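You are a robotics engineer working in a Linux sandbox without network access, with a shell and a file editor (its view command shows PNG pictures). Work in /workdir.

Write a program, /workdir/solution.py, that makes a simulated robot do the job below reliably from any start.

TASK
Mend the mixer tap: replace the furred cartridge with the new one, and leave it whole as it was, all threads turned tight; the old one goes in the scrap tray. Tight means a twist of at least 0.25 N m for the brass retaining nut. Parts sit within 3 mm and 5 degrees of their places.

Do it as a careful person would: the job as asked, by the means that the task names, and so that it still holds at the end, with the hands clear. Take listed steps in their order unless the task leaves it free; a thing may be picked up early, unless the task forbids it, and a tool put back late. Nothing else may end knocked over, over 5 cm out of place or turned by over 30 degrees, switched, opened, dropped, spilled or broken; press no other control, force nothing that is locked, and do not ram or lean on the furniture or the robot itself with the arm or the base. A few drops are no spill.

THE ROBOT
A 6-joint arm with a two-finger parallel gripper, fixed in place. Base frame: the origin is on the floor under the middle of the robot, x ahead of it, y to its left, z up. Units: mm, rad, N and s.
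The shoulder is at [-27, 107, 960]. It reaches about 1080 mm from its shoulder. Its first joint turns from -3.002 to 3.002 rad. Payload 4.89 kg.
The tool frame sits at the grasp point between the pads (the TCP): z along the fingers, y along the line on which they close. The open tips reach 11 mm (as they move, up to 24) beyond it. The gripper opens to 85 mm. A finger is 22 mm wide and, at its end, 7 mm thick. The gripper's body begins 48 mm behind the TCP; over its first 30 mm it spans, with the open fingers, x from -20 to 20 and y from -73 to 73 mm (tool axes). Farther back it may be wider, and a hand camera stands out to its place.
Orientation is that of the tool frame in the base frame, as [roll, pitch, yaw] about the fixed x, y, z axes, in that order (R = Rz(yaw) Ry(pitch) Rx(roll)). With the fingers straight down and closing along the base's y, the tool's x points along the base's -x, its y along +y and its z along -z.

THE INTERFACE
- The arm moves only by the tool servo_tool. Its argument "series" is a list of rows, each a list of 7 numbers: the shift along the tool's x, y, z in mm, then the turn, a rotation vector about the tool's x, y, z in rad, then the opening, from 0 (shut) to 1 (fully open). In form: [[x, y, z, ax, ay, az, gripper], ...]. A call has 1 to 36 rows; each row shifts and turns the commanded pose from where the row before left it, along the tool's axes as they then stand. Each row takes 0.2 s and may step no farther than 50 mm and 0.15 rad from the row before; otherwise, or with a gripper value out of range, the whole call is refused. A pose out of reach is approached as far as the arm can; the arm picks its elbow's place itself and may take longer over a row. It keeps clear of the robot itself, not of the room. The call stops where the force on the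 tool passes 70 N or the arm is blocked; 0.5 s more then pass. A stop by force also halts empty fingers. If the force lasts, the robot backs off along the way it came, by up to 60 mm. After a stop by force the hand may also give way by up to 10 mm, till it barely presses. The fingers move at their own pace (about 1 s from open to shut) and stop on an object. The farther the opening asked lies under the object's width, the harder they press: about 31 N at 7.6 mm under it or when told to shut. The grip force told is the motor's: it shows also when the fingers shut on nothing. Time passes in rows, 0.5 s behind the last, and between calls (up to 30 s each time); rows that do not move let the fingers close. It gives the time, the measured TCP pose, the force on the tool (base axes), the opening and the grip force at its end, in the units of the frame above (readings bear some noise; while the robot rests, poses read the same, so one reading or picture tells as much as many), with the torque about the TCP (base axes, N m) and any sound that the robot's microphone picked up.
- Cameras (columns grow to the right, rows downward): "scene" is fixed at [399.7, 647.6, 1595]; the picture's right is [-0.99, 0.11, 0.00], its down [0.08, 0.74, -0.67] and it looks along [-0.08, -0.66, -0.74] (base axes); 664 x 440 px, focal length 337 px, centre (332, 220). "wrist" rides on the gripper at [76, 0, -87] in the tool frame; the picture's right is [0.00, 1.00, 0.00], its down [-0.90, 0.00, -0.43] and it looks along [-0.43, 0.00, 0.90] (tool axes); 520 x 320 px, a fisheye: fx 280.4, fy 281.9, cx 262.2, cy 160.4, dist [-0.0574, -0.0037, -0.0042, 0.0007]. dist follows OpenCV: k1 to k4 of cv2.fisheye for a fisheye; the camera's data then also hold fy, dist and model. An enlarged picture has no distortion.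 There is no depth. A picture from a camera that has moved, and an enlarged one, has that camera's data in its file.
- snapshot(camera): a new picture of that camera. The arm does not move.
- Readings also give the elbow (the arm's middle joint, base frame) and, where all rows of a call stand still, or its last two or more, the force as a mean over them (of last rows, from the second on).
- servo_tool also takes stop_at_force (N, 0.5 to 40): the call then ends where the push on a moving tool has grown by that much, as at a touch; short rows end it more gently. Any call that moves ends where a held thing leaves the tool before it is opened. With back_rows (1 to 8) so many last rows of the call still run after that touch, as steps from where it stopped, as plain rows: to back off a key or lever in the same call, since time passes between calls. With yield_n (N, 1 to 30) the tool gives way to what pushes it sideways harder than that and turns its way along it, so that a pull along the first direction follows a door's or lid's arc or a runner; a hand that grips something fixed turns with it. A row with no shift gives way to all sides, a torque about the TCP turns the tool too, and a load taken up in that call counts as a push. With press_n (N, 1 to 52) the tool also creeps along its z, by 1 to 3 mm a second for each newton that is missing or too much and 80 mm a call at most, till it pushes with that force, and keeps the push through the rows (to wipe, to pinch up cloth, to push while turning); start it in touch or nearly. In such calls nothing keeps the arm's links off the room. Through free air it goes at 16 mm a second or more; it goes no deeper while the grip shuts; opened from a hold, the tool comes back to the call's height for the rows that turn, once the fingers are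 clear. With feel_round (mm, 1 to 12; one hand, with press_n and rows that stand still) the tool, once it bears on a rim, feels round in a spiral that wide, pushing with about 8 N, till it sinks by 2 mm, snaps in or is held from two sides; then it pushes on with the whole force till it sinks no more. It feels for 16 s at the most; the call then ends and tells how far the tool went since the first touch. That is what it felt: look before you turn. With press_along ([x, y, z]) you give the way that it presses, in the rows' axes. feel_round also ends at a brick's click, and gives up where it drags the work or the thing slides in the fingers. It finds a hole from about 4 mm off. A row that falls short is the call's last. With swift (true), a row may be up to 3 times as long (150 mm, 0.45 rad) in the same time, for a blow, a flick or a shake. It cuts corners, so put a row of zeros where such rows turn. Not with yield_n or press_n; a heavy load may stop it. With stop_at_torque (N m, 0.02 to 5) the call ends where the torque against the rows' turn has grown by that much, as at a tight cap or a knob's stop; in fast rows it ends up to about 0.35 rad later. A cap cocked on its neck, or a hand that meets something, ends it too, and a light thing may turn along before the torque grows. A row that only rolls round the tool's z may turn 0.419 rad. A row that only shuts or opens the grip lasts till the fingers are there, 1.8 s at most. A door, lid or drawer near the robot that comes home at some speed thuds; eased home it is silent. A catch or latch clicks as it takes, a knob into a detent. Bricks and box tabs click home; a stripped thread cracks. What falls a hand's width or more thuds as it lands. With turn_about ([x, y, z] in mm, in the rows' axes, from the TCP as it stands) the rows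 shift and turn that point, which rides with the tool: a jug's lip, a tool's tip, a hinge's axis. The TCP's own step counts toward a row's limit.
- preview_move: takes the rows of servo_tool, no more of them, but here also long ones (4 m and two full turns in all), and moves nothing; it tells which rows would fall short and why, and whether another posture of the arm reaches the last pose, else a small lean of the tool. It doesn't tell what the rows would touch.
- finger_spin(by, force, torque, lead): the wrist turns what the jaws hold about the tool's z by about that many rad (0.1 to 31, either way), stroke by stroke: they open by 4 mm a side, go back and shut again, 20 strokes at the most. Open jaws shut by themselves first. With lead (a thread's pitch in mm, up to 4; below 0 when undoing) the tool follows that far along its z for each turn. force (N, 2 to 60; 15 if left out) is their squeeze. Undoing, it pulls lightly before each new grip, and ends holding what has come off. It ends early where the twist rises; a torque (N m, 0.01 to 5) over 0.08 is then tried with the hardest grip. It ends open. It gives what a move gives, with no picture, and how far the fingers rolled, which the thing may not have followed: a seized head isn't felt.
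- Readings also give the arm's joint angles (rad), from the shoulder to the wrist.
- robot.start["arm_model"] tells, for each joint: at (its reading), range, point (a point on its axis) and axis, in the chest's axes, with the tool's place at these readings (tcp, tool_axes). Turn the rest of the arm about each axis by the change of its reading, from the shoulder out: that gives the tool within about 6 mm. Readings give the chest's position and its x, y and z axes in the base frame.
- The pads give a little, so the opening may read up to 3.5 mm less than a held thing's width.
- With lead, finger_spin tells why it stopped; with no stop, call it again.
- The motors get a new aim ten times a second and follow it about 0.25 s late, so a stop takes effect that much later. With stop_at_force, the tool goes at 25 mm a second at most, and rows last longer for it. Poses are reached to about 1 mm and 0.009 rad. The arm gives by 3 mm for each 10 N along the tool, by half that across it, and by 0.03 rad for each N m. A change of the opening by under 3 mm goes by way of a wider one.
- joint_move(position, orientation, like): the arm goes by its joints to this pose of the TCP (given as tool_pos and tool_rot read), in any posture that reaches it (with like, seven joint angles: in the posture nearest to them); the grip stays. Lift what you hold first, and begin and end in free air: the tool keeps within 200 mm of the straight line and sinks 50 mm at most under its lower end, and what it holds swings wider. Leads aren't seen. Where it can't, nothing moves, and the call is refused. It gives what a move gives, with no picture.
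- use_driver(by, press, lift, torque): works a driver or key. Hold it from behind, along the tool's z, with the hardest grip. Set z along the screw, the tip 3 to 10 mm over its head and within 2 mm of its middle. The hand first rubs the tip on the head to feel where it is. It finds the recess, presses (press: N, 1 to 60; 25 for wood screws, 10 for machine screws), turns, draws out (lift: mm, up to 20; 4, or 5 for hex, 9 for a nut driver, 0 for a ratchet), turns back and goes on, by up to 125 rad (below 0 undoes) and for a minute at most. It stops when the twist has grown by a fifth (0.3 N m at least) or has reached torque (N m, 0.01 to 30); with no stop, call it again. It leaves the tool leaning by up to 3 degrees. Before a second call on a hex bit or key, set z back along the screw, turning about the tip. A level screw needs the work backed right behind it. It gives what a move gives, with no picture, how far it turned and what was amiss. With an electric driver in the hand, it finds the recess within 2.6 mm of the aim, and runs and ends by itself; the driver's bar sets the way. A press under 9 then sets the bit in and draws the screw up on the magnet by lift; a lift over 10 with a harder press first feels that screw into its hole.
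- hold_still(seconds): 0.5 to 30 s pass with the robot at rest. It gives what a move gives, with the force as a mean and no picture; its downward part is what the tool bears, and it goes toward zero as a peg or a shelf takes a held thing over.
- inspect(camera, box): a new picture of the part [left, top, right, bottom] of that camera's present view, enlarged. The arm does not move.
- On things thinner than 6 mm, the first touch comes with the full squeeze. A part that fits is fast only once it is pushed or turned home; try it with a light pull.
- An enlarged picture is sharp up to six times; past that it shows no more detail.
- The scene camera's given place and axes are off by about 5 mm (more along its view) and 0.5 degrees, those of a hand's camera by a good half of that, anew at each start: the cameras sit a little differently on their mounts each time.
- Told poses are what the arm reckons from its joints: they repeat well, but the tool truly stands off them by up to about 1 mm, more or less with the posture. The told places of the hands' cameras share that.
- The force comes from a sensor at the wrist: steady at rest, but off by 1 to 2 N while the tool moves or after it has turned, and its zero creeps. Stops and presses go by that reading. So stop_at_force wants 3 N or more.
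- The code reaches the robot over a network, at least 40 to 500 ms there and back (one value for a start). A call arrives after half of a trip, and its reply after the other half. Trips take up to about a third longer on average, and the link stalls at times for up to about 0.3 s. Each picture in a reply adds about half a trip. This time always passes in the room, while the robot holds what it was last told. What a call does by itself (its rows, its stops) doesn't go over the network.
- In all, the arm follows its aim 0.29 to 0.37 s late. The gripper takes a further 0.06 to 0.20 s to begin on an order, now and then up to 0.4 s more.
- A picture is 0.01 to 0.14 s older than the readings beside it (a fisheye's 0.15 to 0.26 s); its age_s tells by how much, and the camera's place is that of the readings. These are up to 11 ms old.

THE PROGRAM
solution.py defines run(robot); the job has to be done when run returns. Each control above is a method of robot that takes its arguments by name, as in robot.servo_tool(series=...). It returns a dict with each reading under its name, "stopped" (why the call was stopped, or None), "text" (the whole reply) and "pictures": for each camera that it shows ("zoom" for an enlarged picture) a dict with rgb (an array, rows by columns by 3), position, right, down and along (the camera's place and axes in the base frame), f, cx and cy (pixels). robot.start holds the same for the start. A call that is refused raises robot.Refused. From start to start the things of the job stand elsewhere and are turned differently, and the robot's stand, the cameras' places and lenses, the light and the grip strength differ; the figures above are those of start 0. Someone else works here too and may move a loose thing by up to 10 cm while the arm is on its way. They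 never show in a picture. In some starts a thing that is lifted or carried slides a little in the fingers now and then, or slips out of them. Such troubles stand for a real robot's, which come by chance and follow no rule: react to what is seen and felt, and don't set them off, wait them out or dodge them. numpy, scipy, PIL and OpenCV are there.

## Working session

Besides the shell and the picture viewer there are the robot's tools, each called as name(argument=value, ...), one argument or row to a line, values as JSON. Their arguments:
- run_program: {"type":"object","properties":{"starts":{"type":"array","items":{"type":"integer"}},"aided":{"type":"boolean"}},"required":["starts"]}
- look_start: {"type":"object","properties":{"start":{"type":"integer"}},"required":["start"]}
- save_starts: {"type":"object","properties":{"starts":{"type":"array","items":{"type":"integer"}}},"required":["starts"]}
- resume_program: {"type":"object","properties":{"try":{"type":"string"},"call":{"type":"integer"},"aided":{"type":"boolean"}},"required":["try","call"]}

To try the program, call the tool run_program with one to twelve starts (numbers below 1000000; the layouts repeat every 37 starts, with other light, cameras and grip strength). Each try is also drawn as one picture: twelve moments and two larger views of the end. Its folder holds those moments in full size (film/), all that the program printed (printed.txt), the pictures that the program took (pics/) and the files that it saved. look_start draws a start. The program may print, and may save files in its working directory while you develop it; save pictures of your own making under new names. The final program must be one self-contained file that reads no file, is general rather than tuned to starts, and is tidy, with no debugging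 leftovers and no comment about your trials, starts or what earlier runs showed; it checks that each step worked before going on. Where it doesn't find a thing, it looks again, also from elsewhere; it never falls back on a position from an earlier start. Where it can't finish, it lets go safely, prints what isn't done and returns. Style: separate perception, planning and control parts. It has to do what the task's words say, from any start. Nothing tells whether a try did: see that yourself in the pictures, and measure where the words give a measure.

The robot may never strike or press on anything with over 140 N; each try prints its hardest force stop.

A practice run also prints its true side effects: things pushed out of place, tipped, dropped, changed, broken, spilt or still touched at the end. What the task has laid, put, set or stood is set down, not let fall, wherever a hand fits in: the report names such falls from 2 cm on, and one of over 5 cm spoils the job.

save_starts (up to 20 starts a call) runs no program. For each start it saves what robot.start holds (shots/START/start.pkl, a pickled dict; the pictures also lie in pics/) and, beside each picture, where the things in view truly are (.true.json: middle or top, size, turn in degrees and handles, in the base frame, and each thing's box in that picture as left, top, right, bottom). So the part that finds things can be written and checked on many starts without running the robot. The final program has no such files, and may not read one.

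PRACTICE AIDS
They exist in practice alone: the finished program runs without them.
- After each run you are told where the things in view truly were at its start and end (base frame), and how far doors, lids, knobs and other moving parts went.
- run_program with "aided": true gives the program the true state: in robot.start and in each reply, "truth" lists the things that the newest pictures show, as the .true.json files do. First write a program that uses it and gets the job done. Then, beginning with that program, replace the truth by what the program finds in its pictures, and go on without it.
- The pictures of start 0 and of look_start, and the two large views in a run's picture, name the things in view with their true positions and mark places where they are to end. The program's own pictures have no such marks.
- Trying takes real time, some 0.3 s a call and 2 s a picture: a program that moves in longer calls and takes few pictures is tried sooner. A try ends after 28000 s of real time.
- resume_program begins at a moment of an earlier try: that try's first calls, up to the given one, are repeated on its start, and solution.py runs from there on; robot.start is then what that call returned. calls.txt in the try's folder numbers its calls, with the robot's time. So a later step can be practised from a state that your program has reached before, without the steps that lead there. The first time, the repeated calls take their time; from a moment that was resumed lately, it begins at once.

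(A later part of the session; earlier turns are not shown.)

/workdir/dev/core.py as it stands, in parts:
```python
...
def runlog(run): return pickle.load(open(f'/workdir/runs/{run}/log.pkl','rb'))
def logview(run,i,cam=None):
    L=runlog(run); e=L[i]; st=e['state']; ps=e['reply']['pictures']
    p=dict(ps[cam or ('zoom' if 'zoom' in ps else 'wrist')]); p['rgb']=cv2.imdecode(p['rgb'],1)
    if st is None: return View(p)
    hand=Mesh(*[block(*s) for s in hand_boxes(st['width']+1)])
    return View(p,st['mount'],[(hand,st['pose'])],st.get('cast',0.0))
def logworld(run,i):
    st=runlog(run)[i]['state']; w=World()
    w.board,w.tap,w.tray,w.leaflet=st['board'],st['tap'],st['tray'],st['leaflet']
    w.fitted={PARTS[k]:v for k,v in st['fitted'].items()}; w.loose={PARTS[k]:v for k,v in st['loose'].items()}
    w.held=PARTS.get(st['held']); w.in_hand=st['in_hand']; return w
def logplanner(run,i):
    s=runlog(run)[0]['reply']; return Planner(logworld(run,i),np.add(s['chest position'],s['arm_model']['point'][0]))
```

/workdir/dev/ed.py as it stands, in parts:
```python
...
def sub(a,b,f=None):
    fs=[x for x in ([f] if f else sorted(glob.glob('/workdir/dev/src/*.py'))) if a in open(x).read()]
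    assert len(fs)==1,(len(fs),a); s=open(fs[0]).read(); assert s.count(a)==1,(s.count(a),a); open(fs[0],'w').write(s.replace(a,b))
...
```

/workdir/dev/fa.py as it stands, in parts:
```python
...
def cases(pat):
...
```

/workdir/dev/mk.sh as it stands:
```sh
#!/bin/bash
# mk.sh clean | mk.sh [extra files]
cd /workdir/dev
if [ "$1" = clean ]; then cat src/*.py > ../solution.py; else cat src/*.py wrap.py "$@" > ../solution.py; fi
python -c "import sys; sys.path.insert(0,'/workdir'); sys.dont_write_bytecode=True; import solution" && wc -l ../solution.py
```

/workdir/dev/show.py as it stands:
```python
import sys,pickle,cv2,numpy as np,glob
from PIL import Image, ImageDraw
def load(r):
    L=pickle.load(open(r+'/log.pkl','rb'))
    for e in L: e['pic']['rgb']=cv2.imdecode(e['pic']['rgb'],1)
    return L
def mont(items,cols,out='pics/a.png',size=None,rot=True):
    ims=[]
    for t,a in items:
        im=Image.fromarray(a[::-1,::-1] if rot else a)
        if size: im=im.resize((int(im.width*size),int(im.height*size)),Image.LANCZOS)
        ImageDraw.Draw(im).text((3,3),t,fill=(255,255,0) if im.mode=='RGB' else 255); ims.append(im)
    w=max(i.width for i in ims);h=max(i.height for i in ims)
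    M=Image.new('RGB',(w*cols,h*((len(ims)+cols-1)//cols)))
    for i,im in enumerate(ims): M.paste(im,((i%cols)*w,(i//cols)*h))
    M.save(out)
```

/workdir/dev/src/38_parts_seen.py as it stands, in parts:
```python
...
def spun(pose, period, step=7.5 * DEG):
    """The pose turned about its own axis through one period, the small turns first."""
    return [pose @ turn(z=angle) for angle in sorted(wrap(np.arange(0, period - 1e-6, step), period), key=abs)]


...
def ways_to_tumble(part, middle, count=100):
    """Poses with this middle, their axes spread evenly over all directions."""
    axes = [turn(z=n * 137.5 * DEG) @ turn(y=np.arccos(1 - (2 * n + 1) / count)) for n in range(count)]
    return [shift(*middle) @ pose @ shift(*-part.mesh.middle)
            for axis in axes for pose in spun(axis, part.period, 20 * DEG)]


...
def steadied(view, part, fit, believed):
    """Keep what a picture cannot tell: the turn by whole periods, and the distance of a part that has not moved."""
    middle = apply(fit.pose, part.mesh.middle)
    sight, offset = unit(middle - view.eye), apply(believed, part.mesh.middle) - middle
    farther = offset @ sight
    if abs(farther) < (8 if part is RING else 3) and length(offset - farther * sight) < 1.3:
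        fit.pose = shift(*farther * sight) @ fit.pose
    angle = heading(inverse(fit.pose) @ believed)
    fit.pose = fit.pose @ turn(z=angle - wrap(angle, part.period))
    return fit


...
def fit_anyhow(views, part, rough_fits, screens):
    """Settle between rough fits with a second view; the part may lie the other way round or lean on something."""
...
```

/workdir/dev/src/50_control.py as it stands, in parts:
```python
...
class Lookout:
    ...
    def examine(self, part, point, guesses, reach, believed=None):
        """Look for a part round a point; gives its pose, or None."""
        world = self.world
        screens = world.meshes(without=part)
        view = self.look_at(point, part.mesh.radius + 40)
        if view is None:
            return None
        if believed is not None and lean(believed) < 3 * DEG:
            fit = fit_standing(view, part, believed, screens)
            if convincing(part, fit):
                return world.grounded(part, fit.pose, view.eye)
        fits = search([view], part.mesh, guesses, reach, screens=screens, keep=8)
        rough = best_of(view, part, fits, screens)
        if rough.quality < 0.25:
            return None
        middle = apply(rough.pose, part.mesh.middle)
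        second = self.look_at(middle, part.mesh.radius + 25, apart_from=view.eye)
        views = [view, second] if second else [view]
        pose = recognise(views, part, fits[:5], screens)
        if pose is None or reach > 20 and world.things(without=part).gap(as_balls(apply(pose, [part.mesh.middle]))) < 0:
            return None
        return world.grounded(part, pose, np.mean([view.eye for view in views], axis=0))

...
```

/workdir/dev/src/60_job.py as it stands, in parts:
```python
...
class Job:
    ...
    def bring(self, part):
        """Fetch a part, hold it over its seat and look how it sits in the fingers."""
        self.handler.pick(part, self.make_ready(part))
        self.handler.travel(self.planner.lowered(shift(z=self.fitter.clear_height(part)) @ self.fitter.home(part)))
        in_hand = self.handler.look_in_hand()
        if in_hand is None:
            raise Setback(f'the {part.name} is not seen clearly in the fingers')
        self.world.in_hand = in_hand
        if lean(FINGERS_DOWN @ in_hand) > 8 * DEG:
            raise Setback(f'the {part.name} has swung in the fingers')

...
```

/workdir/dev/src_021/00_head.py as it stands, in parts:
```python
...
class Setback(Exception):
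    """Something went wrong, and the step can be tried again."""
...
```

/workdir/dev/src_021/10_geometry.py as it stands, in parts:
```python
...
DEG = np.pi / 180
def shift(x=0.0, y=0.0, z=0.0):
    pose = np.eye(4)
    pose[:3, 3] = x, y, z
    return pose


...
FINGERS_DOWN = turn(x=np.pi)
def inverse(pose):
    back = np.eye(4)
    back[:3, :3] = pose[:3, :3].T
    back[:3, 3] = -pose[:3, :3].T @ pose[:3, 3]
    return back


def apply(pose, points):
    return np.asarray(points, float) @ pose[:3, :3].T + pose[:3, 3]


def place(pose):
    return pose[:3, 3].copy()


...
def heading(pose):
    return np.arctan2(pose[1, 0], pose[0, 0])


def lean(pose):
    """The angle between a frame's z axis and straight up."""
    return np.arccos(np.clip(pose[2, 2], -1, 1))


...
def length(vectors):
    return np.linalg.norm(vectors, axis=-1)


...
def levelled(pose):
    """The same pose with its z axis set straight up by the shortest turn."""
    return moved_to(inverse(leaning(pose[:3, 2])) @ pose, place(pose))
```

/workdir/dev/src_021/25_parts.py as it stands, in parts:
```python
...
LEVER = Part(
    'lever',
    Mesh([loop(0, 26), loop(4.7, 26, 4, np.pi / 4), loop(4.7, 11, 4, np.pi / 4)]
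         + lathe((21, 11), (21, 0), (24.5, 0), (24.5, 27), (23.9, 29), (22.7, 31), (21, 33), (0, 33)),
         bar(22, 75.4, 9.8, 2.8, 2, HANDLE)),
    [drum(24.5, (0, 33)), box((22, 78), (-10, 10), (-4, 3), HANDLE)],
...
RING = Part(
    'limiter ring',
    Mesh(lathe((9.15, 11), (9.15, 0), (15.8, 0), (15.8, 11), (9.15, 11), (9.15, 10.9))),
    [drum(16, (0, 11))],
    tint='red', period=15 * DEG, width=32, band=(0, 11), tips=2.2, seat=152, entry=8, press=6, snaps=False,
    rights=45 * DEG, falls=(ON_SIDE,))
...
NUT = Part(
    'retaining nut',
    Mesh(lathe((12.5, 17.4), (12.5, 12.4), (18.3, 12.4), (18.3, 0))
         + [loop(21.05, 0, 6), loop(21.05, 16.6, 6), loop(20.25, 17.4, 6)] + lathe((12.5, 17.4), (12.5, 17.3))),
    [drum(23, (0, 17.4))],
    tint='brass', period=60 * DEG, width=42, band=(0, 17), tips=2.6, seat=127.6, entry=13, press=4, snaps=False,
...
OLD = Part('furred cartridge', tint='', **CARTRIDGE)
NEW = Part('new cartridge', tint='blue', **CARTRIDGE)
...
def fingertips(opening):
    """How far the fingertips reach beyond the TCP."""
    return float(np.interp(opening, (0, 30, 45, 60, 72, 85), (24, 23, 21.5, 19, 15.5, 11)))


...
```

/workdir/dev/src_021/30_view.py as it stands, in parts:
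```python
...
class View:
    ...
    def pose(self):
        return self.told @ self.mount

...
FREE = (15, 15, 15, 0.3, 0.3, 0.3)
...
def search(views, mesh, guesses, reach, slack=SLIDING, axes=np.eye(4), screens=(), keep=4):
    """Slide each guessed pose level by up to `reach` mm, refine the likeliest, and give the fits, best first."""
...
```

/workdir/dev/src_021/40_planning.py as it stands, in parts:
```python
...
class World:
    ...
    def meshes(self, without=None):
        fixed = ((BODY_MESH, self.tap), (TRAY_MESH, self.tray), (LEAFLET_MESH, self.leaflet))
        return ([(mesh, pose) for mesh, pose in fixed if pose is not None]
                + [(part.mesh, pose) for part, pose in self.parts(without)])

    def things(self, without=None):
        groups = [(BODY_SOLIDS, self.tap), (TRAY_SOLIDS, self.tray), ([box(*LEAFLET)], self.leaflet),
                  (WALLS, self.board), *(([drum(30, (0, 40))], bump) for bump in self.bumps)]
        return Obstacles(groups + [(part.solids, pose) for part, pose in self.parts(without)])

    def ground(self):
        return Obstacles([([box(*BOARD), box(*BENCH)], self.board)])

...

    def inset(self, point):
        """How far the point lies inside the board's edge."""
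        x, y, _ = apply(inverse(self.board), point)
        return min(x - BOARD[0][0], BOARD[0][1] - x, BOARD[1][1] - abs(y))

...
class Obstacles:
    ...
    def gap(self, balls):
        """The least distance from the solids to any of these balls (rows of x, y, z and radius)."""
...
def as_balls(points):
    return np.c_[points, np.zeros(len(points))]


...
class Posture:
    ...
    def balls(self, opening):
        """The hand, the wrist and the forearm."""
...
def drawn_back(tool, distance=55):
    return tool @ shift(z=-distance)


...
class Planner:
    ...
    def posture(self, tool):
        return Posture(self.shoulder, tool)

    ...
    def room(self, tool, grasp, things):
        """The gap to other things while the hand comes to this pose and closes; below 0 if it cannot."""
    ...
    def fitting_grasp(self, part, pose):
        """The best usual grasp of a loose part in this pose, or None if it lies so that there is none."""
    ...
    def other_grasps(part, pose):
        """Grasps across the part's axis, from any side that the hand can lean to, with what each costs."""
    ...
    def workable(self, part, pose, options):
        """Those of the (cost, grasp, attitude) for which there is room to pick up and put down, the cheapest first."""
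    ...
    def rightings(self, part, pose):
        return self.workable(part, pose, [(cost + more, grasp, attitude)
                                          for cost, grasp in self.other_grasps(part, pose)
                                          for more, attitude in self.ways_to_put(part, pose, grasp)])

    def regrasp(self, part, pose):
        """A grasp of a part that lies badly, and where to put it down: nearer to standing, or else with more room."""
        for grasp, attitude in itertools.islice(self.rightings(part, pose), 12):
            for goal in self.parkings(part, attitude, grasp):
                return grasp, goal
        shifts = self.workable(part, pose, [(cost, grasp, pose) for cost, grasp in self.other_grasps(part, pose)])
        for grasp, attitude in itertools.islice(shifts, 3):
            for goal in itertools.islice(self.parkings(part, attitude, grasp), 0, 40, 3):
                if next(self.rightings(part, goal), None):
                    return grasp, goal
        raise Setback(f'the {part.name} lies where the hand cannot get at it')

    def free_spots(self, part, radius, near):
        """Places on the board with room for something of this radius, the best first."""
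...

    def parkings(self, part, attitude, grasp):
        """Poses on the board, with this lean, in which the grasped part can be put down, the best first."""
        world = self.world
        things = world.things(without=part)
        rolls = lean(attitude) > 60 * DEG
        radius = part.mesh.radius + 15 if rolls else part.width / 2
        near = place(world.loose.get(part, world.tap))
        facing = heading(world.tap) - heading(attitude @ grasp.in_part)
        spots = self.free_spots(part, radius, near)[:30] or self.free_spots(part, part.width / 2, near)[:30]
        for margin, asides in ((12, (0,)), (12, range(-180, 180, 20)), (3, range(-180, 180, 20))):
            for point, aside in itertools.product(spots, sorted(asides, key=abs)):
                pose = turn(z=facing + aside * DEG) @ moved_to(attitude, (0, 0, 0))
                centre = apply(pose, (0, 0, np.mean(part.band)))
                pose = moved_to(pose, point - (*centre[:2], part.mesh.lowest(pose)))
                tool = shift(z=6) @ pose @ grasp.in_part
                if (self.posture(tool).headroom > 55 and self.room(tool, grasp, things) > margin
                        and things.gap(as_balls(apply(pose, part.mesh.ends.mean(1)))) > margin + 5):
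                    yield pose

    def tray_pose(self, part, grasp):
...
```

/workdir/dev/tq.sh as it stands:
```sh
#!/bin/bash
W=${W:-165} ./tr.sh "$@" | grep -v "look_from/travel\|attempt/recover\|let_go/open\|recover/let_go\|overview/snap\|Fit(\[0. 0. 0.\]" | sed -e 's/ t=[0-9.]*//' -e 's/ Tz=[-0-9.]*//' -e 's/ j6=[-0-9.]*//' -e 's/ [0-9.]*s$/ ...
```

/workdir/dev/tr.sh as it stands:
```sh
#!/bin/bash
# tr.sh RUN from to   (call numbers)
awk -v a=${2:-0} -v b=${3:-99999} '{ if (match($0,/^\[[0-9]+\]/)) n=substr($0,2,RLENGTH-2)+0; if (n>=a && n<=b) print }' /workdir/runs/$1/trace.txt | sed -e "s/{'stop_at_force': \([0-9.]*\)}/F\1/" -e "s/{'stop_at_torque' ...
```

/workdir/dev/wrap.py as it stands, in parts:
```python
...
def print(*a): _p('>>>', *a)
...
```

View /workdir/dev/o.png

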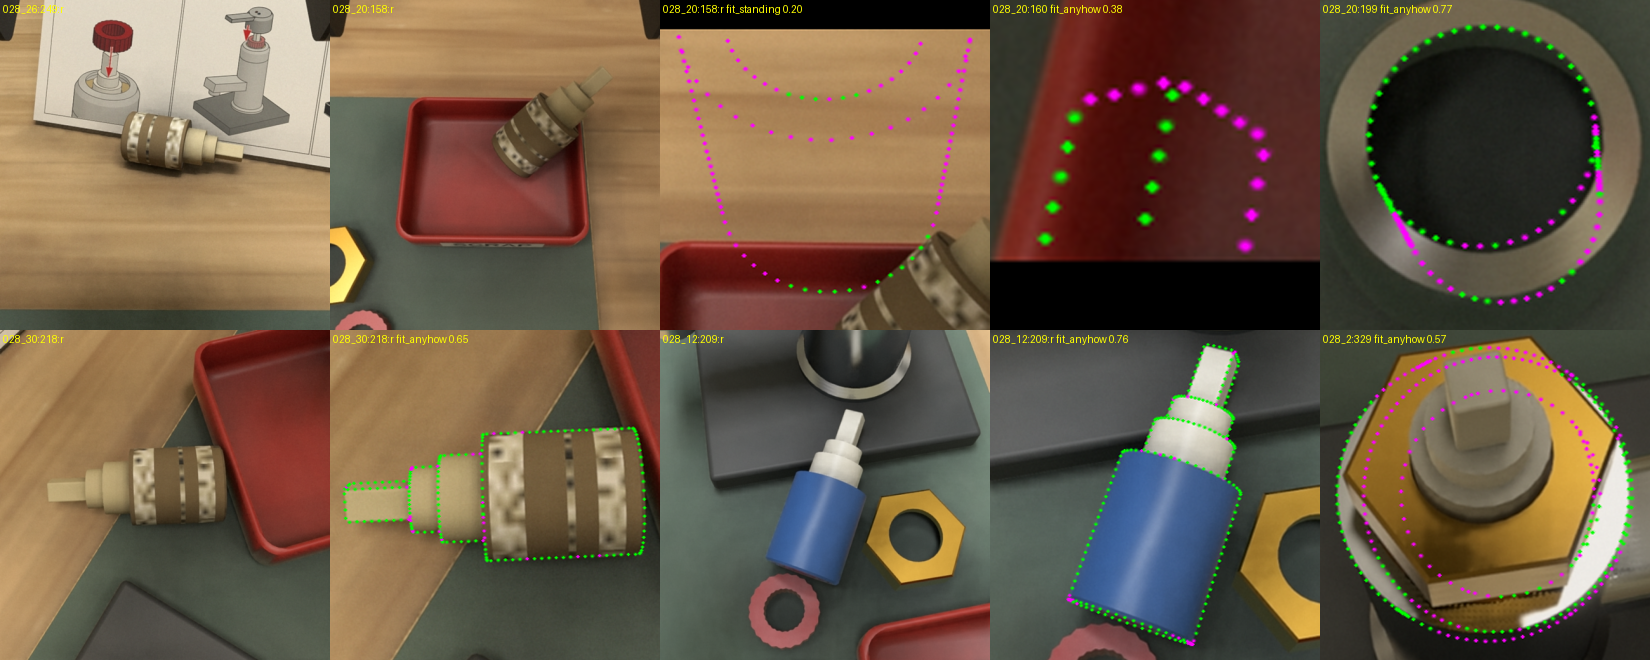

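```bash
cd /workdir/dev; python ed.py Posture Obstacles; cat > t5.py <<'E'
from core import *
import collections,time
run,j,i='028_start20',168,170
w=logworld(run,i); views=[logview(run,j),logview(run,i)]; sc=w.meshes(without=OLD); pose=runlog(run)[i]['fits'][0][2]
for cnt,st in ((100,9),(200,9)):
  for vs in (views,views[::-1]):
    g=ways_to_tumble(OLD,apply(pose,OLD.mesh.middle),cnt)[::st]
    fits=search(vs,OLD.mesh,g,40,FREE,screens=sc,keep=8); print([(round(lean(f.pose)/DEG),round(f.quality,2)) for f in fits])
    f=fit_anyhow(views,OLD,fits[:4],sc); print(f.quality,f.weakest,lean(f.pose)/DEG,apply(f.pose,OLD.mesh.middle))
for run,i,part in (('028_start30',219,OLD),('028_start12',210,NEW)):
    P=logplanner(run,i); w=P.world; pose=w.loose[part]; th=w.things(without=part); C=collections.Counter(); best=[]
    for cost,g in P.other_grasps(part,pose):
        tool=pose@g.in_part; po=P.posture(tool)
        if not po.possible or not P.posture(drawn_back(tool)).possible: C['reach']+=1; continue
        b=po.balls(g.opening); gap=th.gap(b); gg=w.ground().gap(b)
        C['room' if P.room(tool,g,th)>=0 else 'things' if gap<5 else 'other']+=1
    print(run,C, len(list(P.rightings(part,pose))), len(list(P.workable(part,pose,[(c,g,pose) for c,g in P.other_grasps(part,pose)]))))
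    for g,a in itertools.islice(P.workable(part,pose,[(c,g,pose) for c,g in P.other_grasps(part,pose)]),3):
        print([ (place(inverse(w.board)@p)[:2].round().tolist(),round(heading(inverse(w.board)@p)/DEG)) for p in itertools.islice(P.parkings(part,a,g),0,40,3)])
E
OMP_NUM_THREADS=1 python t5.py
```

```text
class Posture:
    """The arm, elbow up, with its tool in a given pose."""

    UPPER_ARM, FOREARM, OFFSET, WRIST, HAND = 425.0, 392.0, 134.0, 100.0, 242.0
    LONGEST, ROLL_LIMIT = 812.0, 2.95

    def __init__(self, shoulder, tool):
        self.shoulder, self.tool = shoulder, tool
        wrist = apply(tool, (0, 0, -self.HAND)) - shoulder
        self.swing = np.arctan2(wrist[1], wrist[0]) - np.arcsin(min(1.0, self.OFFSET / length(wrist[:2])))
        self.outward, self.sideways = turn(z=self.swing)[:3, :2].T
        back = unit(np.cross(self.sideways, tool[:3, 2]))
        self.roll = np.arctan2(-back @ tool[:3, 1], back @ tool[:3, 0])
        self.forearm_end = wrist + self.WRIST * back - self.OFFSET * self.sideways
        self.span = length(self.forearm_end)
        self.ahead = self.forearm_end @ self.outward

    @property
    def possible(self):
        return 250 < self.span < self.LONGEST + 0.1 and self.ahead > 60 and abs(self.roll) < self.ROLL_LIMIT

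    @property
    def headroom(self):
        """How much higher the tool could go."""
        return np.sqrt(max(0.0, self.LONGEST ** 2 - self.ahead ** 2)) - self.forearm_end[2]

    def balls(self, opening):
        """The hand, the wrist and the forearm."""
        cosine = (self.span ** 2 + self.UPPER_ARM ** 2 - self.FOREARM ** 2) / (2 * self.span * self.UPPER_ARM)
        rise = np.arctan2(self.forearm_end[2], self.ahead) + np.arccos(np.clip(cosine, -1, 1))
        elbow = self.shoulder + self.UPPER_ARM * (np.cos(rise) * self.outward + np.sin(rise) * UP)
        end = self.shoulder + self.forearm_end
        links = ([(*apply(self.tool, (0, 0, -back)), radius)
                  for back, radius in ((120, 42), (150, 44), (180, 48), (215, 56), (260, 56))]
                 + [(*end + self.sideways * aside, 62) for aside in (70, 145)]
                 + [(*point, 62) for point in np.linspace(end, elbow, 6)])
        return np.r_[as_balls(apply(self.tool, hand_points(round(opening)))), links]

class Obstacles:
    def __init__(self, groups):
        solids = [(inverse(pose @ own), half, rounding)
                  for members, pose in groups if pose is not None for own, half, rounding in members]
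        self.frames, self.halves, self.roundings = (np.array(column) for column in zip(*solids))

    def gap(self, balls):
        """The least distance from the solids to any of these balls (rows of x, y, z and radius)."""
        local = self.frames[:, :3, :3] @ balls[:, :3].T + self.frames[:, :3, 3:]
        x, y, z = np.moveaxis(abs(local) - self.halves[:, :, None], 1, 0)

        def corner(a, b):
            return np.hypot(np.maximum(a, 0), np.maximum(b, 0)) + np.minimum(np.maximum(a, b), 0)

        return (corner(corner(x, y) - self.roundings[:, None], z) - balls[:, 3]).min()

[(135, np.float64(0.45)), (41, np.float64(0.29)), (59, np.float64(0.29)), (80, np.float64(0.28)), (27, np.float64(0.25)), (63, np.float64(0.21)), (46, np.float64(0.2)), (107, np.float64(0.2))]
0.7005704641181764 0.6422622772869875 56.53047212670771 [ 646.29 -448.12  790.14]
[(47, np.float64(0.31)), (128, np.float64(0.33)), (71, np.float64(0.31)), (24, np.float64(0.25)), (63, np.float64(0.27)), (76, np.float64(0.22)), (14, np.float64(0.23)), (103, np.float64(0.2))]
0.7012222016223869 0.6424972798645436 56.529437480086216 [ 646.29 -448.13  790.14]
[(70, np.float64(0.33)), (60, np.float64(0.3)), (41, np.float64(0.27)), (17, np.float64(0.24)), (64, np.float64(0.22)), (83, np.float64(0.24)), (109, np.float64(0.2)), (62, np.float64(0.18))]
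0.7013273743688722 0.6424408060942302 56.53025088793586 [ 646.29 -448.13  790.14]
[(61, np.float64(0.35)), (127, np.float64(0.34)), (74, np.float64(0.31)), (39, np.float64(0.3)), (19, np.float64(0.24)), (24, np.float64(0.21)), (8, np.float64(0.21)), (101, np.float64(0.19))]
0.7008810047238889 0.6421293453415174 56.53022444989698 [ 646.29 -448.13  790.15]
028_start30 Counter({'reach': 466, 'things': 372, 'room': 90, 'other': 8}) 0 90
[]
[]
[([39.0, -209.0], -11), ([56.0, -230.0], -91), ([46.0, -212.0], -31), ([26.0, -212.0], -31)]
028_start12 Counter({'things': 578, 'reach': 288, 'room': 84, 'other': 10}) 0 84
[]
[]
[([-15.0, -123.0], -72), ([-19.0, -117.0], -52)]
```

```bash
cd /workdir/dev; cat > p.py <<'E'
from ed import *
sub('''    return [shift(*middle) @ pose @ shift(*-part.mesh.middle)
            for axis in axes for pose in spun(axis, part.period, 20 * DEG)]''','''    step = 20 * DEG if part in (NUT, LEVER) else part.period
    return [shift(*middle) @ pose @ shift(*-part.mesh.middle)
            for axis in axes for pose in spun(axis, part.period, step)]''')
sub("(8 if part is RING else 3)","(16 if part is RING else 3)")
sub('''        if pose is None or reach > 20 and world.things(without=part).gap(as_balls(apply(pose, [part.mesh.middle]))) < 0:
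''','''        if pose is None or not world.admits(part, pose):
''')
sub('''    def inset(self, point):''','''    def admits(self, part, pose):
        """Whether a part could be in this pose without being sunk into something else."""
        corners, middle = as_balls(apply(pose, part.mesh.corners)), apply(pose, part.mesh.middle)
        if middle[2] > self.level + OLD.seat:
            return part in (OLD, NEW) or self.things(without=part).gap(corners) > -8
        return self.ground().gap(corners) > -8 and self.things(without=part).gap(as_balls([middle])) > 0

    def inset(self, point):''')
sub('''        spots = self.free_spots(part, radius, near)[:30] or self.free_spots(part, part.width / 2, near)[:30]
''','''        spots = [spot for radius in radii for spot in self.free_spots(part, radius, near)[:30]]
''')
sub('''        rolls = lean(attitude) > 60 * DEG
        radius = part.mesh.radius + 15 if rolls else part.width / 2
''','''        stands = lean(attitude) < 60 * DEG
        radii = [part.width / 2] if stands else [part.mesh.radius + 15, part.width / 2 + 10]
''')
sub('''                        and things.gap(as_balls(apply(pose, part.mesh.ends.mean(1)))) > margin + 5):
''','''                        and things.gap(as_balls(apply(pose, part.mesh.ends.mean(1)))) > margin + 5
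                        and (not stands or self.can_fetch(part, pose))):
''')
sub('''    def parkings(self, part, attitude, grasp):''','''    def can_fetch(self, part, pose):
        """Whether a part that settles on its foot about here can be gripped from above, with some reach to spare."""
        return self.fitting_grasp(part, shift(*10 * self.posture(pose @ FINGERS_DOWN).outward) @ levelled(pose))

    def parkings(self, part, attitude, grasp):''')
sub("self.parkings(part, attitude, grasp), 0, 40, 3)","self.parkings(part, attitude, grasp), 0, 120, 3)")
sub('''        if lean(FINGERS_DOWN @ in_hand) > 8 * DEG:
            raise Setback(f'the {part.name} has swung in the fingers')''','''        if lean(FINGERS_DOWN @ in_hand) > 8 * DEG or in_hand[2, 3] < fingertips(part.width) - 0.5:
            raise Setback(f'the {part.name} has moved too far in the fingers')''')
E
python p.py; python ed.py levelled leaning; cat > t5.py <<'E'
from core import *
import time
for run,i,part in (('028_start30',219,OLD),('028_start12',210,NEW),('028_start29',189,NUT)):
    P=logplanner(run,i); w=P.world; pose=w.loose[part]; t=time.time()
    try: g,goal=P.regrasp(part,pose); L=inverse(w.board)@goal; print(run,place(L),lean(goal)/DEG,time.time()-t)
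    except Setback as e: print(run,e,time.time()-t)
from fa import cases
import collections
C=collections.Counter()
for pat in ('021','028'):
  for run,j,i,part,pose,q,t in cases(pat):
    if q>.53:
        ok=length(apply(pose,part.mesh.middle)-t['centre'])<8; a=bool(logworld(run,i).admits(part,pose)); C[ok,a]+=1
        if ok!=a: print(run,i,part.name,round(q,2),ok,a,apply(pose,part.mesh.middle),t['centre'])
print(C)
E
OMP_NUM_THREADS=1 python t5.py
```

```text
def levelled(pose):
    """The same pose with its z axis set straight up by the shortest turn."""
    return moved_to(inverse(leaning(pose[:3, 2])) @ pose, place(pose))

def leaning(direction):
    """The shortest turn that takes straight up to the given direction."""
    axis = np.cross(UP, direction)
    return turn(*unit(axis) * np.arctan2(length(axis), direction[2]))

028_start30 [  45.26 -187.16   17.5 ] 89.01841751048464 1.7887842655181885
028_start12 [ 98.57 169.49  17.32] 82.40505454928393 3.2798497676849365
028_start29 [-45. 230.   0.] 0.0 1.3794825077056885
021_start10 398 dome 0.56 False True [ 653.15 -190.61  779.7 ] [731.0, -389.0, 777.0]
028_start12 89 dome 0.53 False True [ 801.19 -269.68  860.77] [896.0, -241.0, 770.0]
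Counter({(np.True_, True): 166, (np.False_, False): 15, (np.False_, True): 2})
```

```bash
cd /workdir/dev; ./mk.sh; du -sh ../runs; df -h /workdir | tail -1
```

```text
2204 ../solution.py
3.4G	../runs
/dev/vda        252G  4.8G   77G   6% /
```

run_program(
  starts=[100,101,102,103,104,105,106,107,108,109,110,111],
)

```text
start 100: the program ran to its end; ended at 795 s after 366 calls; force stops 0; side effects: none; picture: runs/029_start100/film.png
truly, at the start (base frame, mm): new cartridge middle [710.0, -313.0, 780.0], turned 120.0 degrees; chrome dome cover middle [817.0, -428.0, 888.0], turned -135.0 degrees; tap lever middle [799.0, -410.0, 923.0], turned -135.0 degrees; scrap tray top [712.0, -525.0, 753.0], turned -78.0 degrees
truly, at the end (base frame, mm): chrome dome cover middle [818.0, -430.0, 888.0], turned -12.0 degrees; tap lever middle [800.0, -412.0, 923.0], turned -136.0 degrees; furred cartridge middle [712.0, -526.0, 793.0], turned -136.0 degrees; scrap tray top [713.0, -526.0, 753.0], turned -78.0 degrees; scrap tray middle [713.0, -526.0, 764.0], turned -78.0 degrees; mixer tap body middle [801.0, -413.0, 812.0], turned -135.0 degrees; tap repair work board middle [800.0, -411.0, 744.0], turned -135.0 degrees; mixer tap leaflet middle [1007.0, -620.0, 873.0], turned -149.0 degrees
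The nut was tightened to 0.43 N m.
Setback (fit the dome): the fingers closed to 39 mm on a part of 54 mm.
calls 367 cpu 63

start 101: the program ran to its end; ended at 636 s after 321 calls; force stops 0; side effects: none; picture: runs/029_start101/film.png
truly, at the start (base frame, mm): new cartridge middle [659.0, -293.0, 780.0], turned -89.0 degrees; chrome dome cover middle [817.0, -357.0, 888.0], turned -135.0 degrees; tap lever middle [799.0, -339.0, 923.0], turned -135.0 degrees; scrap tray top [760.0, -474.0, 753.0], turned -41.0 degrees
truly, at the end (base frame, mm): chrome dome cover middle [818.0, -358.0, 888.0], turned -135.0 degrees; tap lever middle [800.0, -340.0, 923.0], turned -134.0 degrees; furred cartridge middle [761.0, -475.0, 793.0], turned -136.0 degrees; scrap tray top [761.0, -475.0, 753.0], turned -41.0 degrees; scrap tray middle [761.0, -475.0, 764.0], turned -41.0 degrees; mixer tap body middle [801.0, -341.0, 812.0], turned -135.0 degrees; tap repair work board middle [800.0, -340.0, 744.0], turned -135.0 degrees; mixer tap leaflet middle [1052.0, -519.0, 873.0], turned -140.0 degrees; parcel work board middle [856.0, -396.0, 602.0], turned -135.0 degrees
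The nut was tightened to 0.47 N m.
calls 322 cpu 50

start 102: the program ran to its end; ended at 636 s after 314 calls; force stops 0; side effects: none; picture: runs/029_start102/film.png
truly, at the start (base frame, mm): new cartridge middle [861.0, 275.0, 789.0], turned 132.0 degrees; chrome dome cover middle [830.0, 375.0, 888.0], turned -90.0 degrees; tap lever middle [804.0, 375.0, 923.0], turned -90.0 degrees; scrap tray top [707.0, 194.0, 753.0], turned 113.0 degrees
truly, at the end (base frame, mm): chrome dome cover middle [831.0, 375.0, 888.0], turned -89.0 degrees; tap lever middle [806.0, 375.0, 923.0], turned -91.0 degrees; furred cartridge middle [723.0, 188.0, 793.0], turned -71.0 degrees; scrap tray top [708.0, 194.0, 753.0], turned 113.0 degrees; scrap tray middle [708.0, 194.0, 764.0], turned 113.0 degrees; mixer tap body middle [808.0, 375.0, 812.0], turned -90.0 degrees; tap repair work board middle [806.0, 375.0, 744.0], turned -90.0 degrees; mixer tap leaflet middle [1100.0, 255.0, 873.0], turned -103.0 degrees
The nut was tightened to 0.52 N m.
calls 315 cpu 49

start 103: the program ran to its end; ended at 766 s after 353 calls; force stops 0; side effects: none; picture: runs/029_start103/film.png
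truly, at the start (base frame, mm): new cartridge middle [775.0, -390.0, 789.0], turned 136.0 degrees; chrome dome cover middle [852.0, -322.0, 888.0], turned -135.0 degrees; tap lever middle [834.0, -304.0, 923.0], turned -135.0 degrees; scrap tray top [669.0, -412.0, 753.0], turned 135.0 degrees
truly, at the end (base frame, mm): chrome dome cover middle [852.0, -322.0, 888.0], turned -135.0 degrees; tap lever middle [834.0, -304.0, 923.0], turned -135.0 degrees; furred cartridge middle [668.0, -410.0, 793.0], turned -134.0 degrees; scrap tray top [669.0, -411.0, 753.0], turned 134.0 degrees; scrap tray middle [669.0, -411.0, 764.0], turned 134.0 degrees; mixer tap body middle [835.0, -305.0, 812.0], turned -135.0 degrees; tap repair work board middle [834.0, -304.0, 744.0], turned -135.0 degrees; mixer tap leaflet middle [1050.0, -567.0, 873.0], turned -141.0 degrees
The nut was tightened to 0.48 N m.
calls 354 cpu 57

start 104: the program ran to its end; ended at 693 s after 330 calls; force stops 0; side effects: none; picture: runs/029_start104/film.png
truly, at the start (base frame, mm): new cartridge middle [639.0, 213.0, 758.0], turned -84.0 degrees; chrome dome cover middle [830.0, 375.0, 888.0], turned -90.0 degrees; tap lever middle [804.0, 375.0, 923.0], turned -90.0 degrees; scrap tray top [844.0, 212.0, 753.0], turned -45.0 degrees
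truly, at the end (base frame, mm): chrome dome cover middle [832.0, 376.0, 888.0], turned -90.0 degrees; tap lever middle [806.0, 376.0, 923.0], turned -91.0 degrees; furred cartridge middle [844.0, 212.0, 793.0], turned -90.0 degrees; scrap tray top [845.0, 212.0, 753.0], turned -45.0 degrees; scrap tray middle [845.0, 212.0, 764.0], turned -45.0 degrees; mixer tap body middle [808.0, 376.0, 812.0], turned -90.0 degrees; tap repair work board middle [806.0, 375.0, 744.0], turned -90.0 degrees; mixer tap leaflet middle [1121.0, 307.0, 873.0], turned -97.0 degrees
The nut was tightened to 0.52 N m.
calls 331 cpu 51

start 105: the program ran to its end; ended at 734 s after 322 calls; force stops 0; side effects: none; picture: runs/029_start105/film.png
truly, at the start (base frame, mm): new cartridge middle [695.0, -329.0, 789.0], turned 120.0 degrees; chrome dome cover middle [852.0, -322.0, 888.0], turned -135.0 degrees; tap lever middle [834.0, -304.0, 923.0], turned -135.0 degrees; scrap tray top [764.0, -440.0, 753.0], turned 115.0 degrees
truly, at the end (base frame, mm): chrome dome cover middle [852.0, -321.0, 888.0], turned -135.0 degrees; tap lever middle [834.0, -302.0, 923.0], turned -136.0 degrees; furred cartridge middle [764.0, -440.0, 793.0], turned -135.0 degrees; scrap tray top [764.0, -439.0, 753.0], turned 115.0 degrees; scrap tray middle [764.0, -439.0, 764.0], turned 115.0 degrees; mixer tap body middle [835.0, -304.0, 812.0], turned -135.0 degrees; tap repair work board middle [834.0, -304.0, 744.0], turned -135.0 degrees; mixer tap leaflet middle [1047.0, -529.0, 873.0], turned -136.0 degrees
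The nut was tightened to 0.46 N m.
calls 323 cpu 52

start 106: the program ran to its end; ended at 613 s after 318 calls; force stops 0; side effects: none; picture: runs/029_start106/film.png
truly, at the start (base frame, mm): new cartridge middle [543.0, -435.0, 789.0], turned -11.0 degrees; chrome dome cover middle [746.0, -357.0, 888.0], turned -135.0 degrees; tap lever middle [728.0, -339.0, 923.0], turned -135.0 degrees; scrap tray top [649.0, -483.0, 753.0], turned 143.0 degrees; mixer tap body middle [729.0, -340.0, 812.0], turned -135.0 degrees; tap repair work board middle [728.0, -339.0, 744.0], turned -135.0 degrees
truly, at the end (base frame, mm): chrome dome cover middle [744.0, -356.0, 888.0], turned -134.0 degrees; tap lever middle [726.0, -338.0, 923.0], turned -135.0 degrees; furred cartridge middle [649.0, -484.0, 793.0], turned -135.0 degrees; scrap tray top [649.0, -483.0, 753.0], turned 143.0 degrees; scrap tray middle [649.0, -483.0, 764.0], turned 143.0 degrees; mixer tap body middle [728.0, -339.0, 812.0], turned -135.0 degrees; tap repair work board middle [728.0, -339.0, 744.0], turned -135.0 degrees; mixer tap leaflet middle [884.0, -608.0, 873.0], turned -123.0 degrees
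The nut was tightened to 0.45 N m.
calls 319 cpu 49

start 107: the program ran to its end; ended at 699 s after 317 calls; force stops 0; side effects: none; picture: runs/029_start107/film.png
truly, at the start (base frame, mm): new cartridge middle [735.0, 219.0, 789.0], turned 106.0 degrees; chrome dome cover middle [830.0, 375.0, 888.0], turned -90.0 degrees; tap lever middle [804.0, 375.0, 923.0], turned -90.0 degrees; scrap tray top [845.0, 180.0, 753.0], turned -90.0 degrees
truly, at the end (base frame, mm): chrome dome cover middle [841.0, 376.0, 888.0], turned -90.0 degrees; tap lever middle [816.0, 376.0, 923.0], turned -91.0 degrees; furred cartridge middle [846.0, 180.0, 793.0], turned -89.0 degrees; scrap tray top [846.0, 180.0, 753.0], turned -90.0 degrees; scrap tray middle [846.0, 180.0, 764.0], turned -90.0 degrees; mixer tap body middle [818.0, 376.0, 812.0], turned -90.0 degrees; tap repair work board middle [806.0, 375.0, 744.0], turned -90.0 degrees; mixer tap leaflet middle [1104.0, 347.0, 873.0], turned -98.0 degrees
The nut was tightened to 0.45 N m.
calls 318 cpu 50

start 108: the program ran to its end; ended at 739 s after 338 calls; force stops 0; side effects: none; picture: runs/029_start108/film.png
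truly, at the start (base frame, mm): new cartridge middle [722.0, 240.0, 789.0], turned -147.0 degrees; chrome dome cover middle [830.0, 375.0, 888.0], turned -90.0 degrees; tap lever middle [804.0, 375.0, 923.0], turned -90.0 degrees; scrap tray top [845.0, 180.0, 753.0], turned -90.0 degrees
truly, at the end (base frame, mm): chrome dome cover middle [833.0, 375.0, 888.0], turned -90.0 degrees; tap lever middle [808.0, 375.0, 923.0], turned -90.0 degrees; furred cartridge middle [846.0, 180.0, 793.0], turned -90.0 degrees; scrap tray top [846.0, 180.0, 753.0], turned -90.0 degrees; scrap tray middle [846.0, 180.0, 764.0], turned -90.0 degrees; mixer tap body middle [810.0, 375.0, 812.0], turned -90.0 degrees; tap repair work board middle [806.0, 375.0, 744.0], turned -90.0 degrees; mixer tap leaflet middle [1136.0, 411.0, 873.0], turned -90.0 degrees
The nut was tightened to 0.48 N m.
calls 339 cpu 51

start 109: the program ran to its end; ended at 783 s after 389 calls; force stops 0; side effects: none; picture: runs/029_start109/film.png
truly, at the start (base frame, mm): new cartridge middle [509.0, -352.0, 780.0], turned 18.0 degrees; chrome dome cover middle [781.0, -321.0, 888.0], turned -135.0 degrees; tap lever middle [763.0, -303.0, 923.0], turned -135.0 degrees; scrap tray top [641.0, -368.0, 753.0], turned 135.0 degrees
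truly, at the end (base frame, mm): chrome dome cover middle [788.0, -327.0, 888.0], turned -137.0 degrees; tap lever middle [771.0, -308.0, 923.0], turned -136.0 degrees; furred cartridge middle [643.0, -367.0, 793.0], turned -135.0 degrees; scrap tray top [642.0, -368.0, 753.0], turned 135.0 degrees; scrap tray middle [642.0, -368.0, 764.0], turned 135.0 degrees; mixer tap body middle [772.0, -309.0, 812.0], turned -137.0 degrees; tap repair work board middle [764.0, -304.0, 744.0], turned -135.0 degrees; mixer tap leaflet middle [919.0, -629.0, 873.0], turned -124.0 degrees
Setback (take off the retaining nut): the part has slipped from the fingers.
The nut was tightened to 0.54 N m.
calls 390 cpu 72

start 110: the program ran to its end; ended at 757 s after 351 calls; force stops 0; side effects: none; picture: runs/029_start110/film.png
truly, at the start (base frame, mm): new cartridge middle [729.0, -226.0, 780.0], turned -16.0 degrees; chrome dome cover middle [852.0, -321.0, 888.0], turned -135.0 degrees; tap lever middle [834.0, -303.0, 923.0], turned -135.0 degrees; scrap tray top [741.0, -407.0, 753.0], turned -154.0 degrees
truly, at the end (base frame, mm): chrome dome cover middle [852.0, -322.0, 888.0], turned -135.0 degrees; tap lever middle [833.0, -304.0, 923.0], turned -134.0 degrees; furred cartridge middle [740.0, -407.0, 793.0], turned -135.0 degrees; scrap tray top [741.0, -407.0, 753.0], turned -154.0 degrees; scrap tray middle [741.0, -407.0, 764.0], turned -154.0 degrees; mixer tap body middle [835.0, -305.0, 812.0], turned -135.0 degrees; tap repair work board middle [834.0, -304.0, 744.0], turned -135.0 degrees; mixer tap leaflet middle [987.0, -463.0, 873.0], turned -136.0 degrees
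The nut was tightened to 0.52 N m.
Setback (fit the lever): the part has slipped from the fingers.
calls 352 cpu 82

start 111: the program ran to its end; ended at 855 s after 365 calls; force stops 0; side effects: none; picture: runs/029_start111/film.png
truly, at the start (base frame, mm): new cartridge middle [763.0, 234.0, 789.0], turned 28.0 degrees; chrome dome cover middle [830.0, 375.0, 888.0], turned -90.0 degrees; tap lever middle [804.0, 375.0, 923.0], turned -90.0 degrees; scrap tray top [845.0, 180.0, 753.0], turned -90.0 degrees
truly, at the end (base frame, mm): chrome dome cover middle [831.0, 376.0, 888.0], turned -90.0 degrees; tap lever middle [805.0, 376.0, 923.0], turned -91.0 degrees; furred cartridge middle [845.0, 180.0, 793.0], turned -90.0 degrees; scrap tray top [845.0, 180.0, 753.0], turned -90.0 degrees; scrap tray middle [845.0, 180.0, 764.0], turned -90.0 degrees; mixer tap body middle [807.0, 376.0, 812.0], turned -90.0 degrees; tap repair work board middle [805.0, 375.0, 744.0], turned -90.0 degrees; mixer tap leaflet middle [1060.0, 417.0, 873.0], turned -93.0 degrees
Setback (fit the new cartridge): the part has slipped from the fingers.
The nut was tightened to 0.47 N m.
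Setback (fit the lever): the lever is not seen clearly in the fingers.
calls 366 cpu 62
```

```bash
cd /workdir/dev; for r in 107 109; do grep "fit_tap\|>>>" ../runs/029_start$r/trace.txt | sed -e 's/.*fit_tap -> Fit(\[[^]]*\] b//' -e 's/ l0.*//' -e 's/>>> Done: /|/' | tr '\n' ' ' | sed 's/  */ /g'; echo; done; n=$(grep "screw_on/advance" ../runs/029_start107/trace.txt | head -1 | grep -o "^\[[0-9]*\]" | tr -d '[]'); W=150 ./tr.sh 029_start107 $n $((n+50)) | sed -e 's/ t=[0-9.]*//; s/ w=[0-9.]*//' | cut -c1-120
```

```text
[831.2 374.6 746.7] h180.0 |find the tap. |measure the workplace. |stand the new cartridge ready. [-0.9 -0.1 -0.7] h-0.1 |take off the lever. [-0.6 -0.5 -0.4] h-0.2 |take off the limiter ring. [-0.8 0.1 -0.1] h-0.3 |take off the dome. [-0.6 -0.1 -0. ] h-0.3 |take off the retaining nut. [-1.8 -0.2 0.1] h-0.2 |put the furred cartridge in the scrap tray. [-1.7 -0. 0. ] h-0.2 |fit the new cartridge. [-1.7 -0.4 0.1] h-0.2 >>> The nut was tightened to 0.45 N m. [-11.8 -0.2 -0.3] h-0.9 |fit the retaining nut. [-11.9 -0.7 -0. ] h-0.8 |fit the dome. [-12.1 -0.6 0.1] h-0.8 |fit the limiter ring. [-11.7 -0.3 -0.3] h-0.6 |fit the lever. |see that the furred cartridge is still in the tray. 
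[ 786.6 -322.2 747.3] h134.8 |find the tap. |measure the workplace. |stand the new cartridge ready. [ 0.7 -0.5 0.1] h-0.0 |take off the lever. [ 0.5 -0.3 0.2] h0.6 |take off the limiter ring. [ 0.6 -0.1 0. ] h0.5 |take off the dome. [ 1. -0.1 0.3] h0.6 >>> Setback (take off the retaining nut): the part has slipped from the fingers. |take off the retaining nut. [ 0.9 -0.7 -0. ] h0.2 |put the furred cartridge in the scrap tray. [ 0.9 -0.9 0.1] h0.2 |fit the new cartridge. [ 1.1 -0.4 0.2] h0.5 >>> The nut was tightened to 0.54 N m. [-7.6 -1.4 0. ] h-1.3 |fit the retaining nut. [-7.8 -1.4 -0.2] h-1.2 |fit the dome. [-7.8 -1.6 -0.2] h-1.1 |fit the limiter ring. [-8. -1.4 -0.2] h-1.7 |fit the lever. |see that the furred cartridge is still in the tray. 
[207] screw_on/advance n3 p=[832.8 373.3 905.1] F=[-0.7 -2.7 1.7] Tz=0.0 j6=-2.046 
[208] turn_nut/roll n15 T0.3 p=[831.1 373.9 904.5] F=[-8.0 -6.3 2.8] Tz=0.16 j6=0.051 
[209] turn_nut/roll n15 T0.3 p=[832.6 375.2 904.0] F=[-2.5 -1.8 0.1] Tz=0.16 j6=2.145 
[210] wind_back/open n1 p=[833.6 374.4 903.8] F=[-1.0 -3.5 -0.2] Tz=0.12 j6=2.143 
[211] wind_back/roll n13 p=[833.7 374.4 903.6] F=[0.9 3.4 0.2] Tz=-0.11 j6=-2.039 
[212] wind_back/settle n2 p=[833.5 374.3 904.6] F=[0.6 3.3 -0.3] Tz=-0.11 j6=-2.037 
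[213] wind_back/settle n2 p=[832.5 374.4 904.6] F=[0.2 3.3 -0.2] Tz=-0.12 j6=-2.046 
[214] wind_back/settle n2 p=[832.6 374.4 904.5] F=[0.7 3.7 0.0] Tz=-0.13 j6=-2.046 
[215] wind_back/grip n1 p=[832.4 374.2 904.6] F=[-0.2 3.1 0.3] Tz=-0.12 j6=-2.046 
[216] screw_on/advance n3 p=[832.5 374.2 904.6] F=[-4.3 0.6 3.7] Tz=-0.11 j6=-2.046 
[217] turn_nut/roll n15 T0.3 p=[832.3 374.4 904.1] F=[-5.8 -7.3 2.3] Tz=0.15 j6=0.049 
[218] turn_nut/roll n15 T0.3 p=[832.6 374.7 903.5] F=[-1.0 -3.4 2.5] Tz=0.16 j6=2.145 
[219] wind_back/open n1 p=[832.9 374.7 902.8] F=[-1.2 -3.7 0.2] Tz=0.12 j6=2.145 
[220] wind_back/roll n13 p=[833.2 374.7 902.6] F=[0.7 3.8 -0.1] Tz=-0.11 j6=-2.046 
[221] wind_back/grip n1 p=[832.8 374.3 902.8] F=[-1.2 2.0 0.5] Tz=-0.11 j6=-2.044 
[222] screw_on/advance n3 p=[832.9 374.4 902.8] F=[-1.2 0.5 1.7] Tz=-0.1 j6=-2.044 
[223] turn_nut/roll n15 T0.3 p=[832.3 374.4 902.0] F=[-4.6 -5.1 2.4] Tz=0.16 j6=0.051 
[224] turn_nut/roll n15 T0.3 p=[832.9 375.0 901.8] F=[-0.5 -4.0 -0.1] Tz=0.16 j6=2.147 
[225] wind_back/open n1 p=[832.9 375.0 901.8] F=[-0.9 -3.9 -0.1] Tz=0.12 j6=2.147 
[226] wind_back/roll n13 p=[833.2 375.1 901.9] F=[1.1 3.1 -0.1] Tz=-0.11 j6=-2.04 
[227] wind_back/grip n1 p=[832.8 374.8 902.2] F=[-0.8 2.2 0.5] Tz=-0.13 j6=-2.04 
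[228] screw_on/advance n3 p=[832.8 374.8 902.2] F=[0.5 3.2 3.9] Tz=-0.12 j6=-2.04 
[229] turn_nut/roll n15 T0.3 p=[833.1 374.6 901.7] F=[-0.9 -3.8 2.8] Tz=0.16 j6=0.052 
[230] turn_nut/roll n15 T0.3 p=[832.7 374.3 901.1] F=[-0.6 -3.6 2.3] Tz=0.17 j6=2.15 
[231] wind_back/open n1 p=[832.7 374.5 900.1] F=[-0.4 -4.2 0.1] Tz=0.12 j6=2.15 
[232] wind_back/roll n13 p=[832.7 374.6 901.7] F=[1.1 3.2 -0.3] Tz=-0.11 j6=-2.04 
[233] wind_back/settle n2 p=[833.8 374.4 900.7] F=[1.2 3.2 0.1] Tz=-0.12 j6=-2.04 
[234] wind_back/settle n2 p=[833.8 374.4 900.7] F=[1.2 3.0 0.2] Tz=-0.12 j6=-2.049 
[235] wind_back/settle n2 p=[832.8 374.7 900.8] F=[1.1 3.1 0.4] Tz=-0.12 j6=-2.049 
[236] wind_back/grip n1 p=[832.8 374.7 900.9] F=[1.4 3.2 0.8] Tz=-0.16 j6=-2.04 
[237] screw_on/advance n3 p=[832.8 374.7 900.9] F=[1.1 3.4 2.5] Tz=-0.08 j6=-2.04 
[238] turn_nut/roll n13 T0.3 p=[832.9 374.8 900.5] F=[-0.1 -2.2 1.0] Tz=0.12 j6=-0.386 
[239] turn_nut/roll n35 T0.18 p=[833.0 374.7 900.3] F=[0.5 -2.9 0.0] Tz=-0.1 j6=0.159 stopped in row 19: the torque grew
[240] tighten/open n1 p=[832.8 374.8 900.2] F=[-0.5 -1.0 -0.1] Tz=0.05 j6=0.152 
[241] tighten/roll n2 p=[832.8 374.8 900.2] F=[-0.6 -1.3 -0.1] Tz=0.04 j6=0.115 
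[242] tighten/grip n1 p=[832.8 374.7 900.3] F=[-0.5 -1.7 0.3] Tz=-0.03 j6=0.117 
[243] tighten/roll n2 p=[832.8 374.7 900.3] F=[0.9 -0.5 0.1] Tz=0.2 j6=0.141 
[244] tighten/roll n2 p=[832.8 374.7 900.3] F=[-0.7 0.0 0.4] Tz=0.19 j6=0.164 
[245] tighten/roll n2 p=[832.8 374.7 900.3] F=[-1.2 0.0 0.3] Tz=0.24 j6=0.187 
[246] tighten/roll n2 p=[832.8 374.7 900.3] F=[-0.9 -0.1 -0.3] Tz=0.33 j6=0.208 
[247] tighten/roll n2 p=[832.8 374.7 900.3] F=[-0.9 0.4 -0.3] Tz=0.38 j6=0.234 
[248] tighten/roll n2 p=[832.8 374.7 900.3] F=[-1.3 -1.7 0.7] Tz=0.36 j6=0.257 
[249] tighten/roll n2 p=[832.8 374.7 900.3] F=[0.2 -2.7 -0.3] Tz=0.49 j6=0.281 
>>> The nut was tightened to 0.45 N m.
[250] look_from/travel n4 p=[832.9 374.3 984.2] F=[-0.7 -1.1 -0.3] Tz=0.05 j6=0.298 
[251] measure_tap/close_up inspect
 * fit_tap -> Fit([843.1 374.2 748.3] b[-11.8 -0.2 -0.3] h-0.9 l0.1 q=0.68/0.54 seen=1078) 0.2s
 * fit_on_tap retaining nut -> Fit([842.9 374.1 876.1] b[-11.6 -0. 127.5] h0.4 l0.5 q=0.86/0.81 seen=362) 0.6s
 * check_tap retaining nut -> [ 0.3 0.3 127.5] r[ 0.1 -0.5 1.3] 0.9s
>>> Done: fit the retaining nut.
[252] look_from/travel n9 p=[734.4 144.6 901.4] F=[-0.6 -1.3 0.1] Tz=0.05 j6=0.03 
[253] look_at/close_up inspect
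 * fit_standing dome -> Fit([737.1 145.5 748.9] b[ 94.4 228.5 0.3] h-40.3 l0.0 q=0.81/0.79 seen=516) 0.1s
 * examine dome -> [737.2 145.5 748.6] b[ 94.3 228.5 0. ] h-40.3 l0.0 0.2s
 * fitting_grasp dome -> Grasp([ 0. 0. 23.5] z[0.0 -0.0 -1.0] y[0.0 -1.0 0.0] 70) 0.3s
[254] close_on/travel n6 p=[737.1 145.5 857.4] F=[-0.9 -2.8 0.1] Tz=0.12 j6=0.721 
[255] close_on/travel n2 p=[737.3 145.4 827.3] F=[-0.9 -3.4 0.2] Tz=0.12 j6=0.719 
[256] close_on/feel n11 F5 p=[737.6 145.3 773.4] F=[-0.2 0.3 -0.4] Tz=-0.01 j6=0.719 
[257] close_on/settle n2 p=[737.5 145.4 772.3] F=[-0.1 0.1 -0.4] Tz=-0.01 j6=0.719 
```

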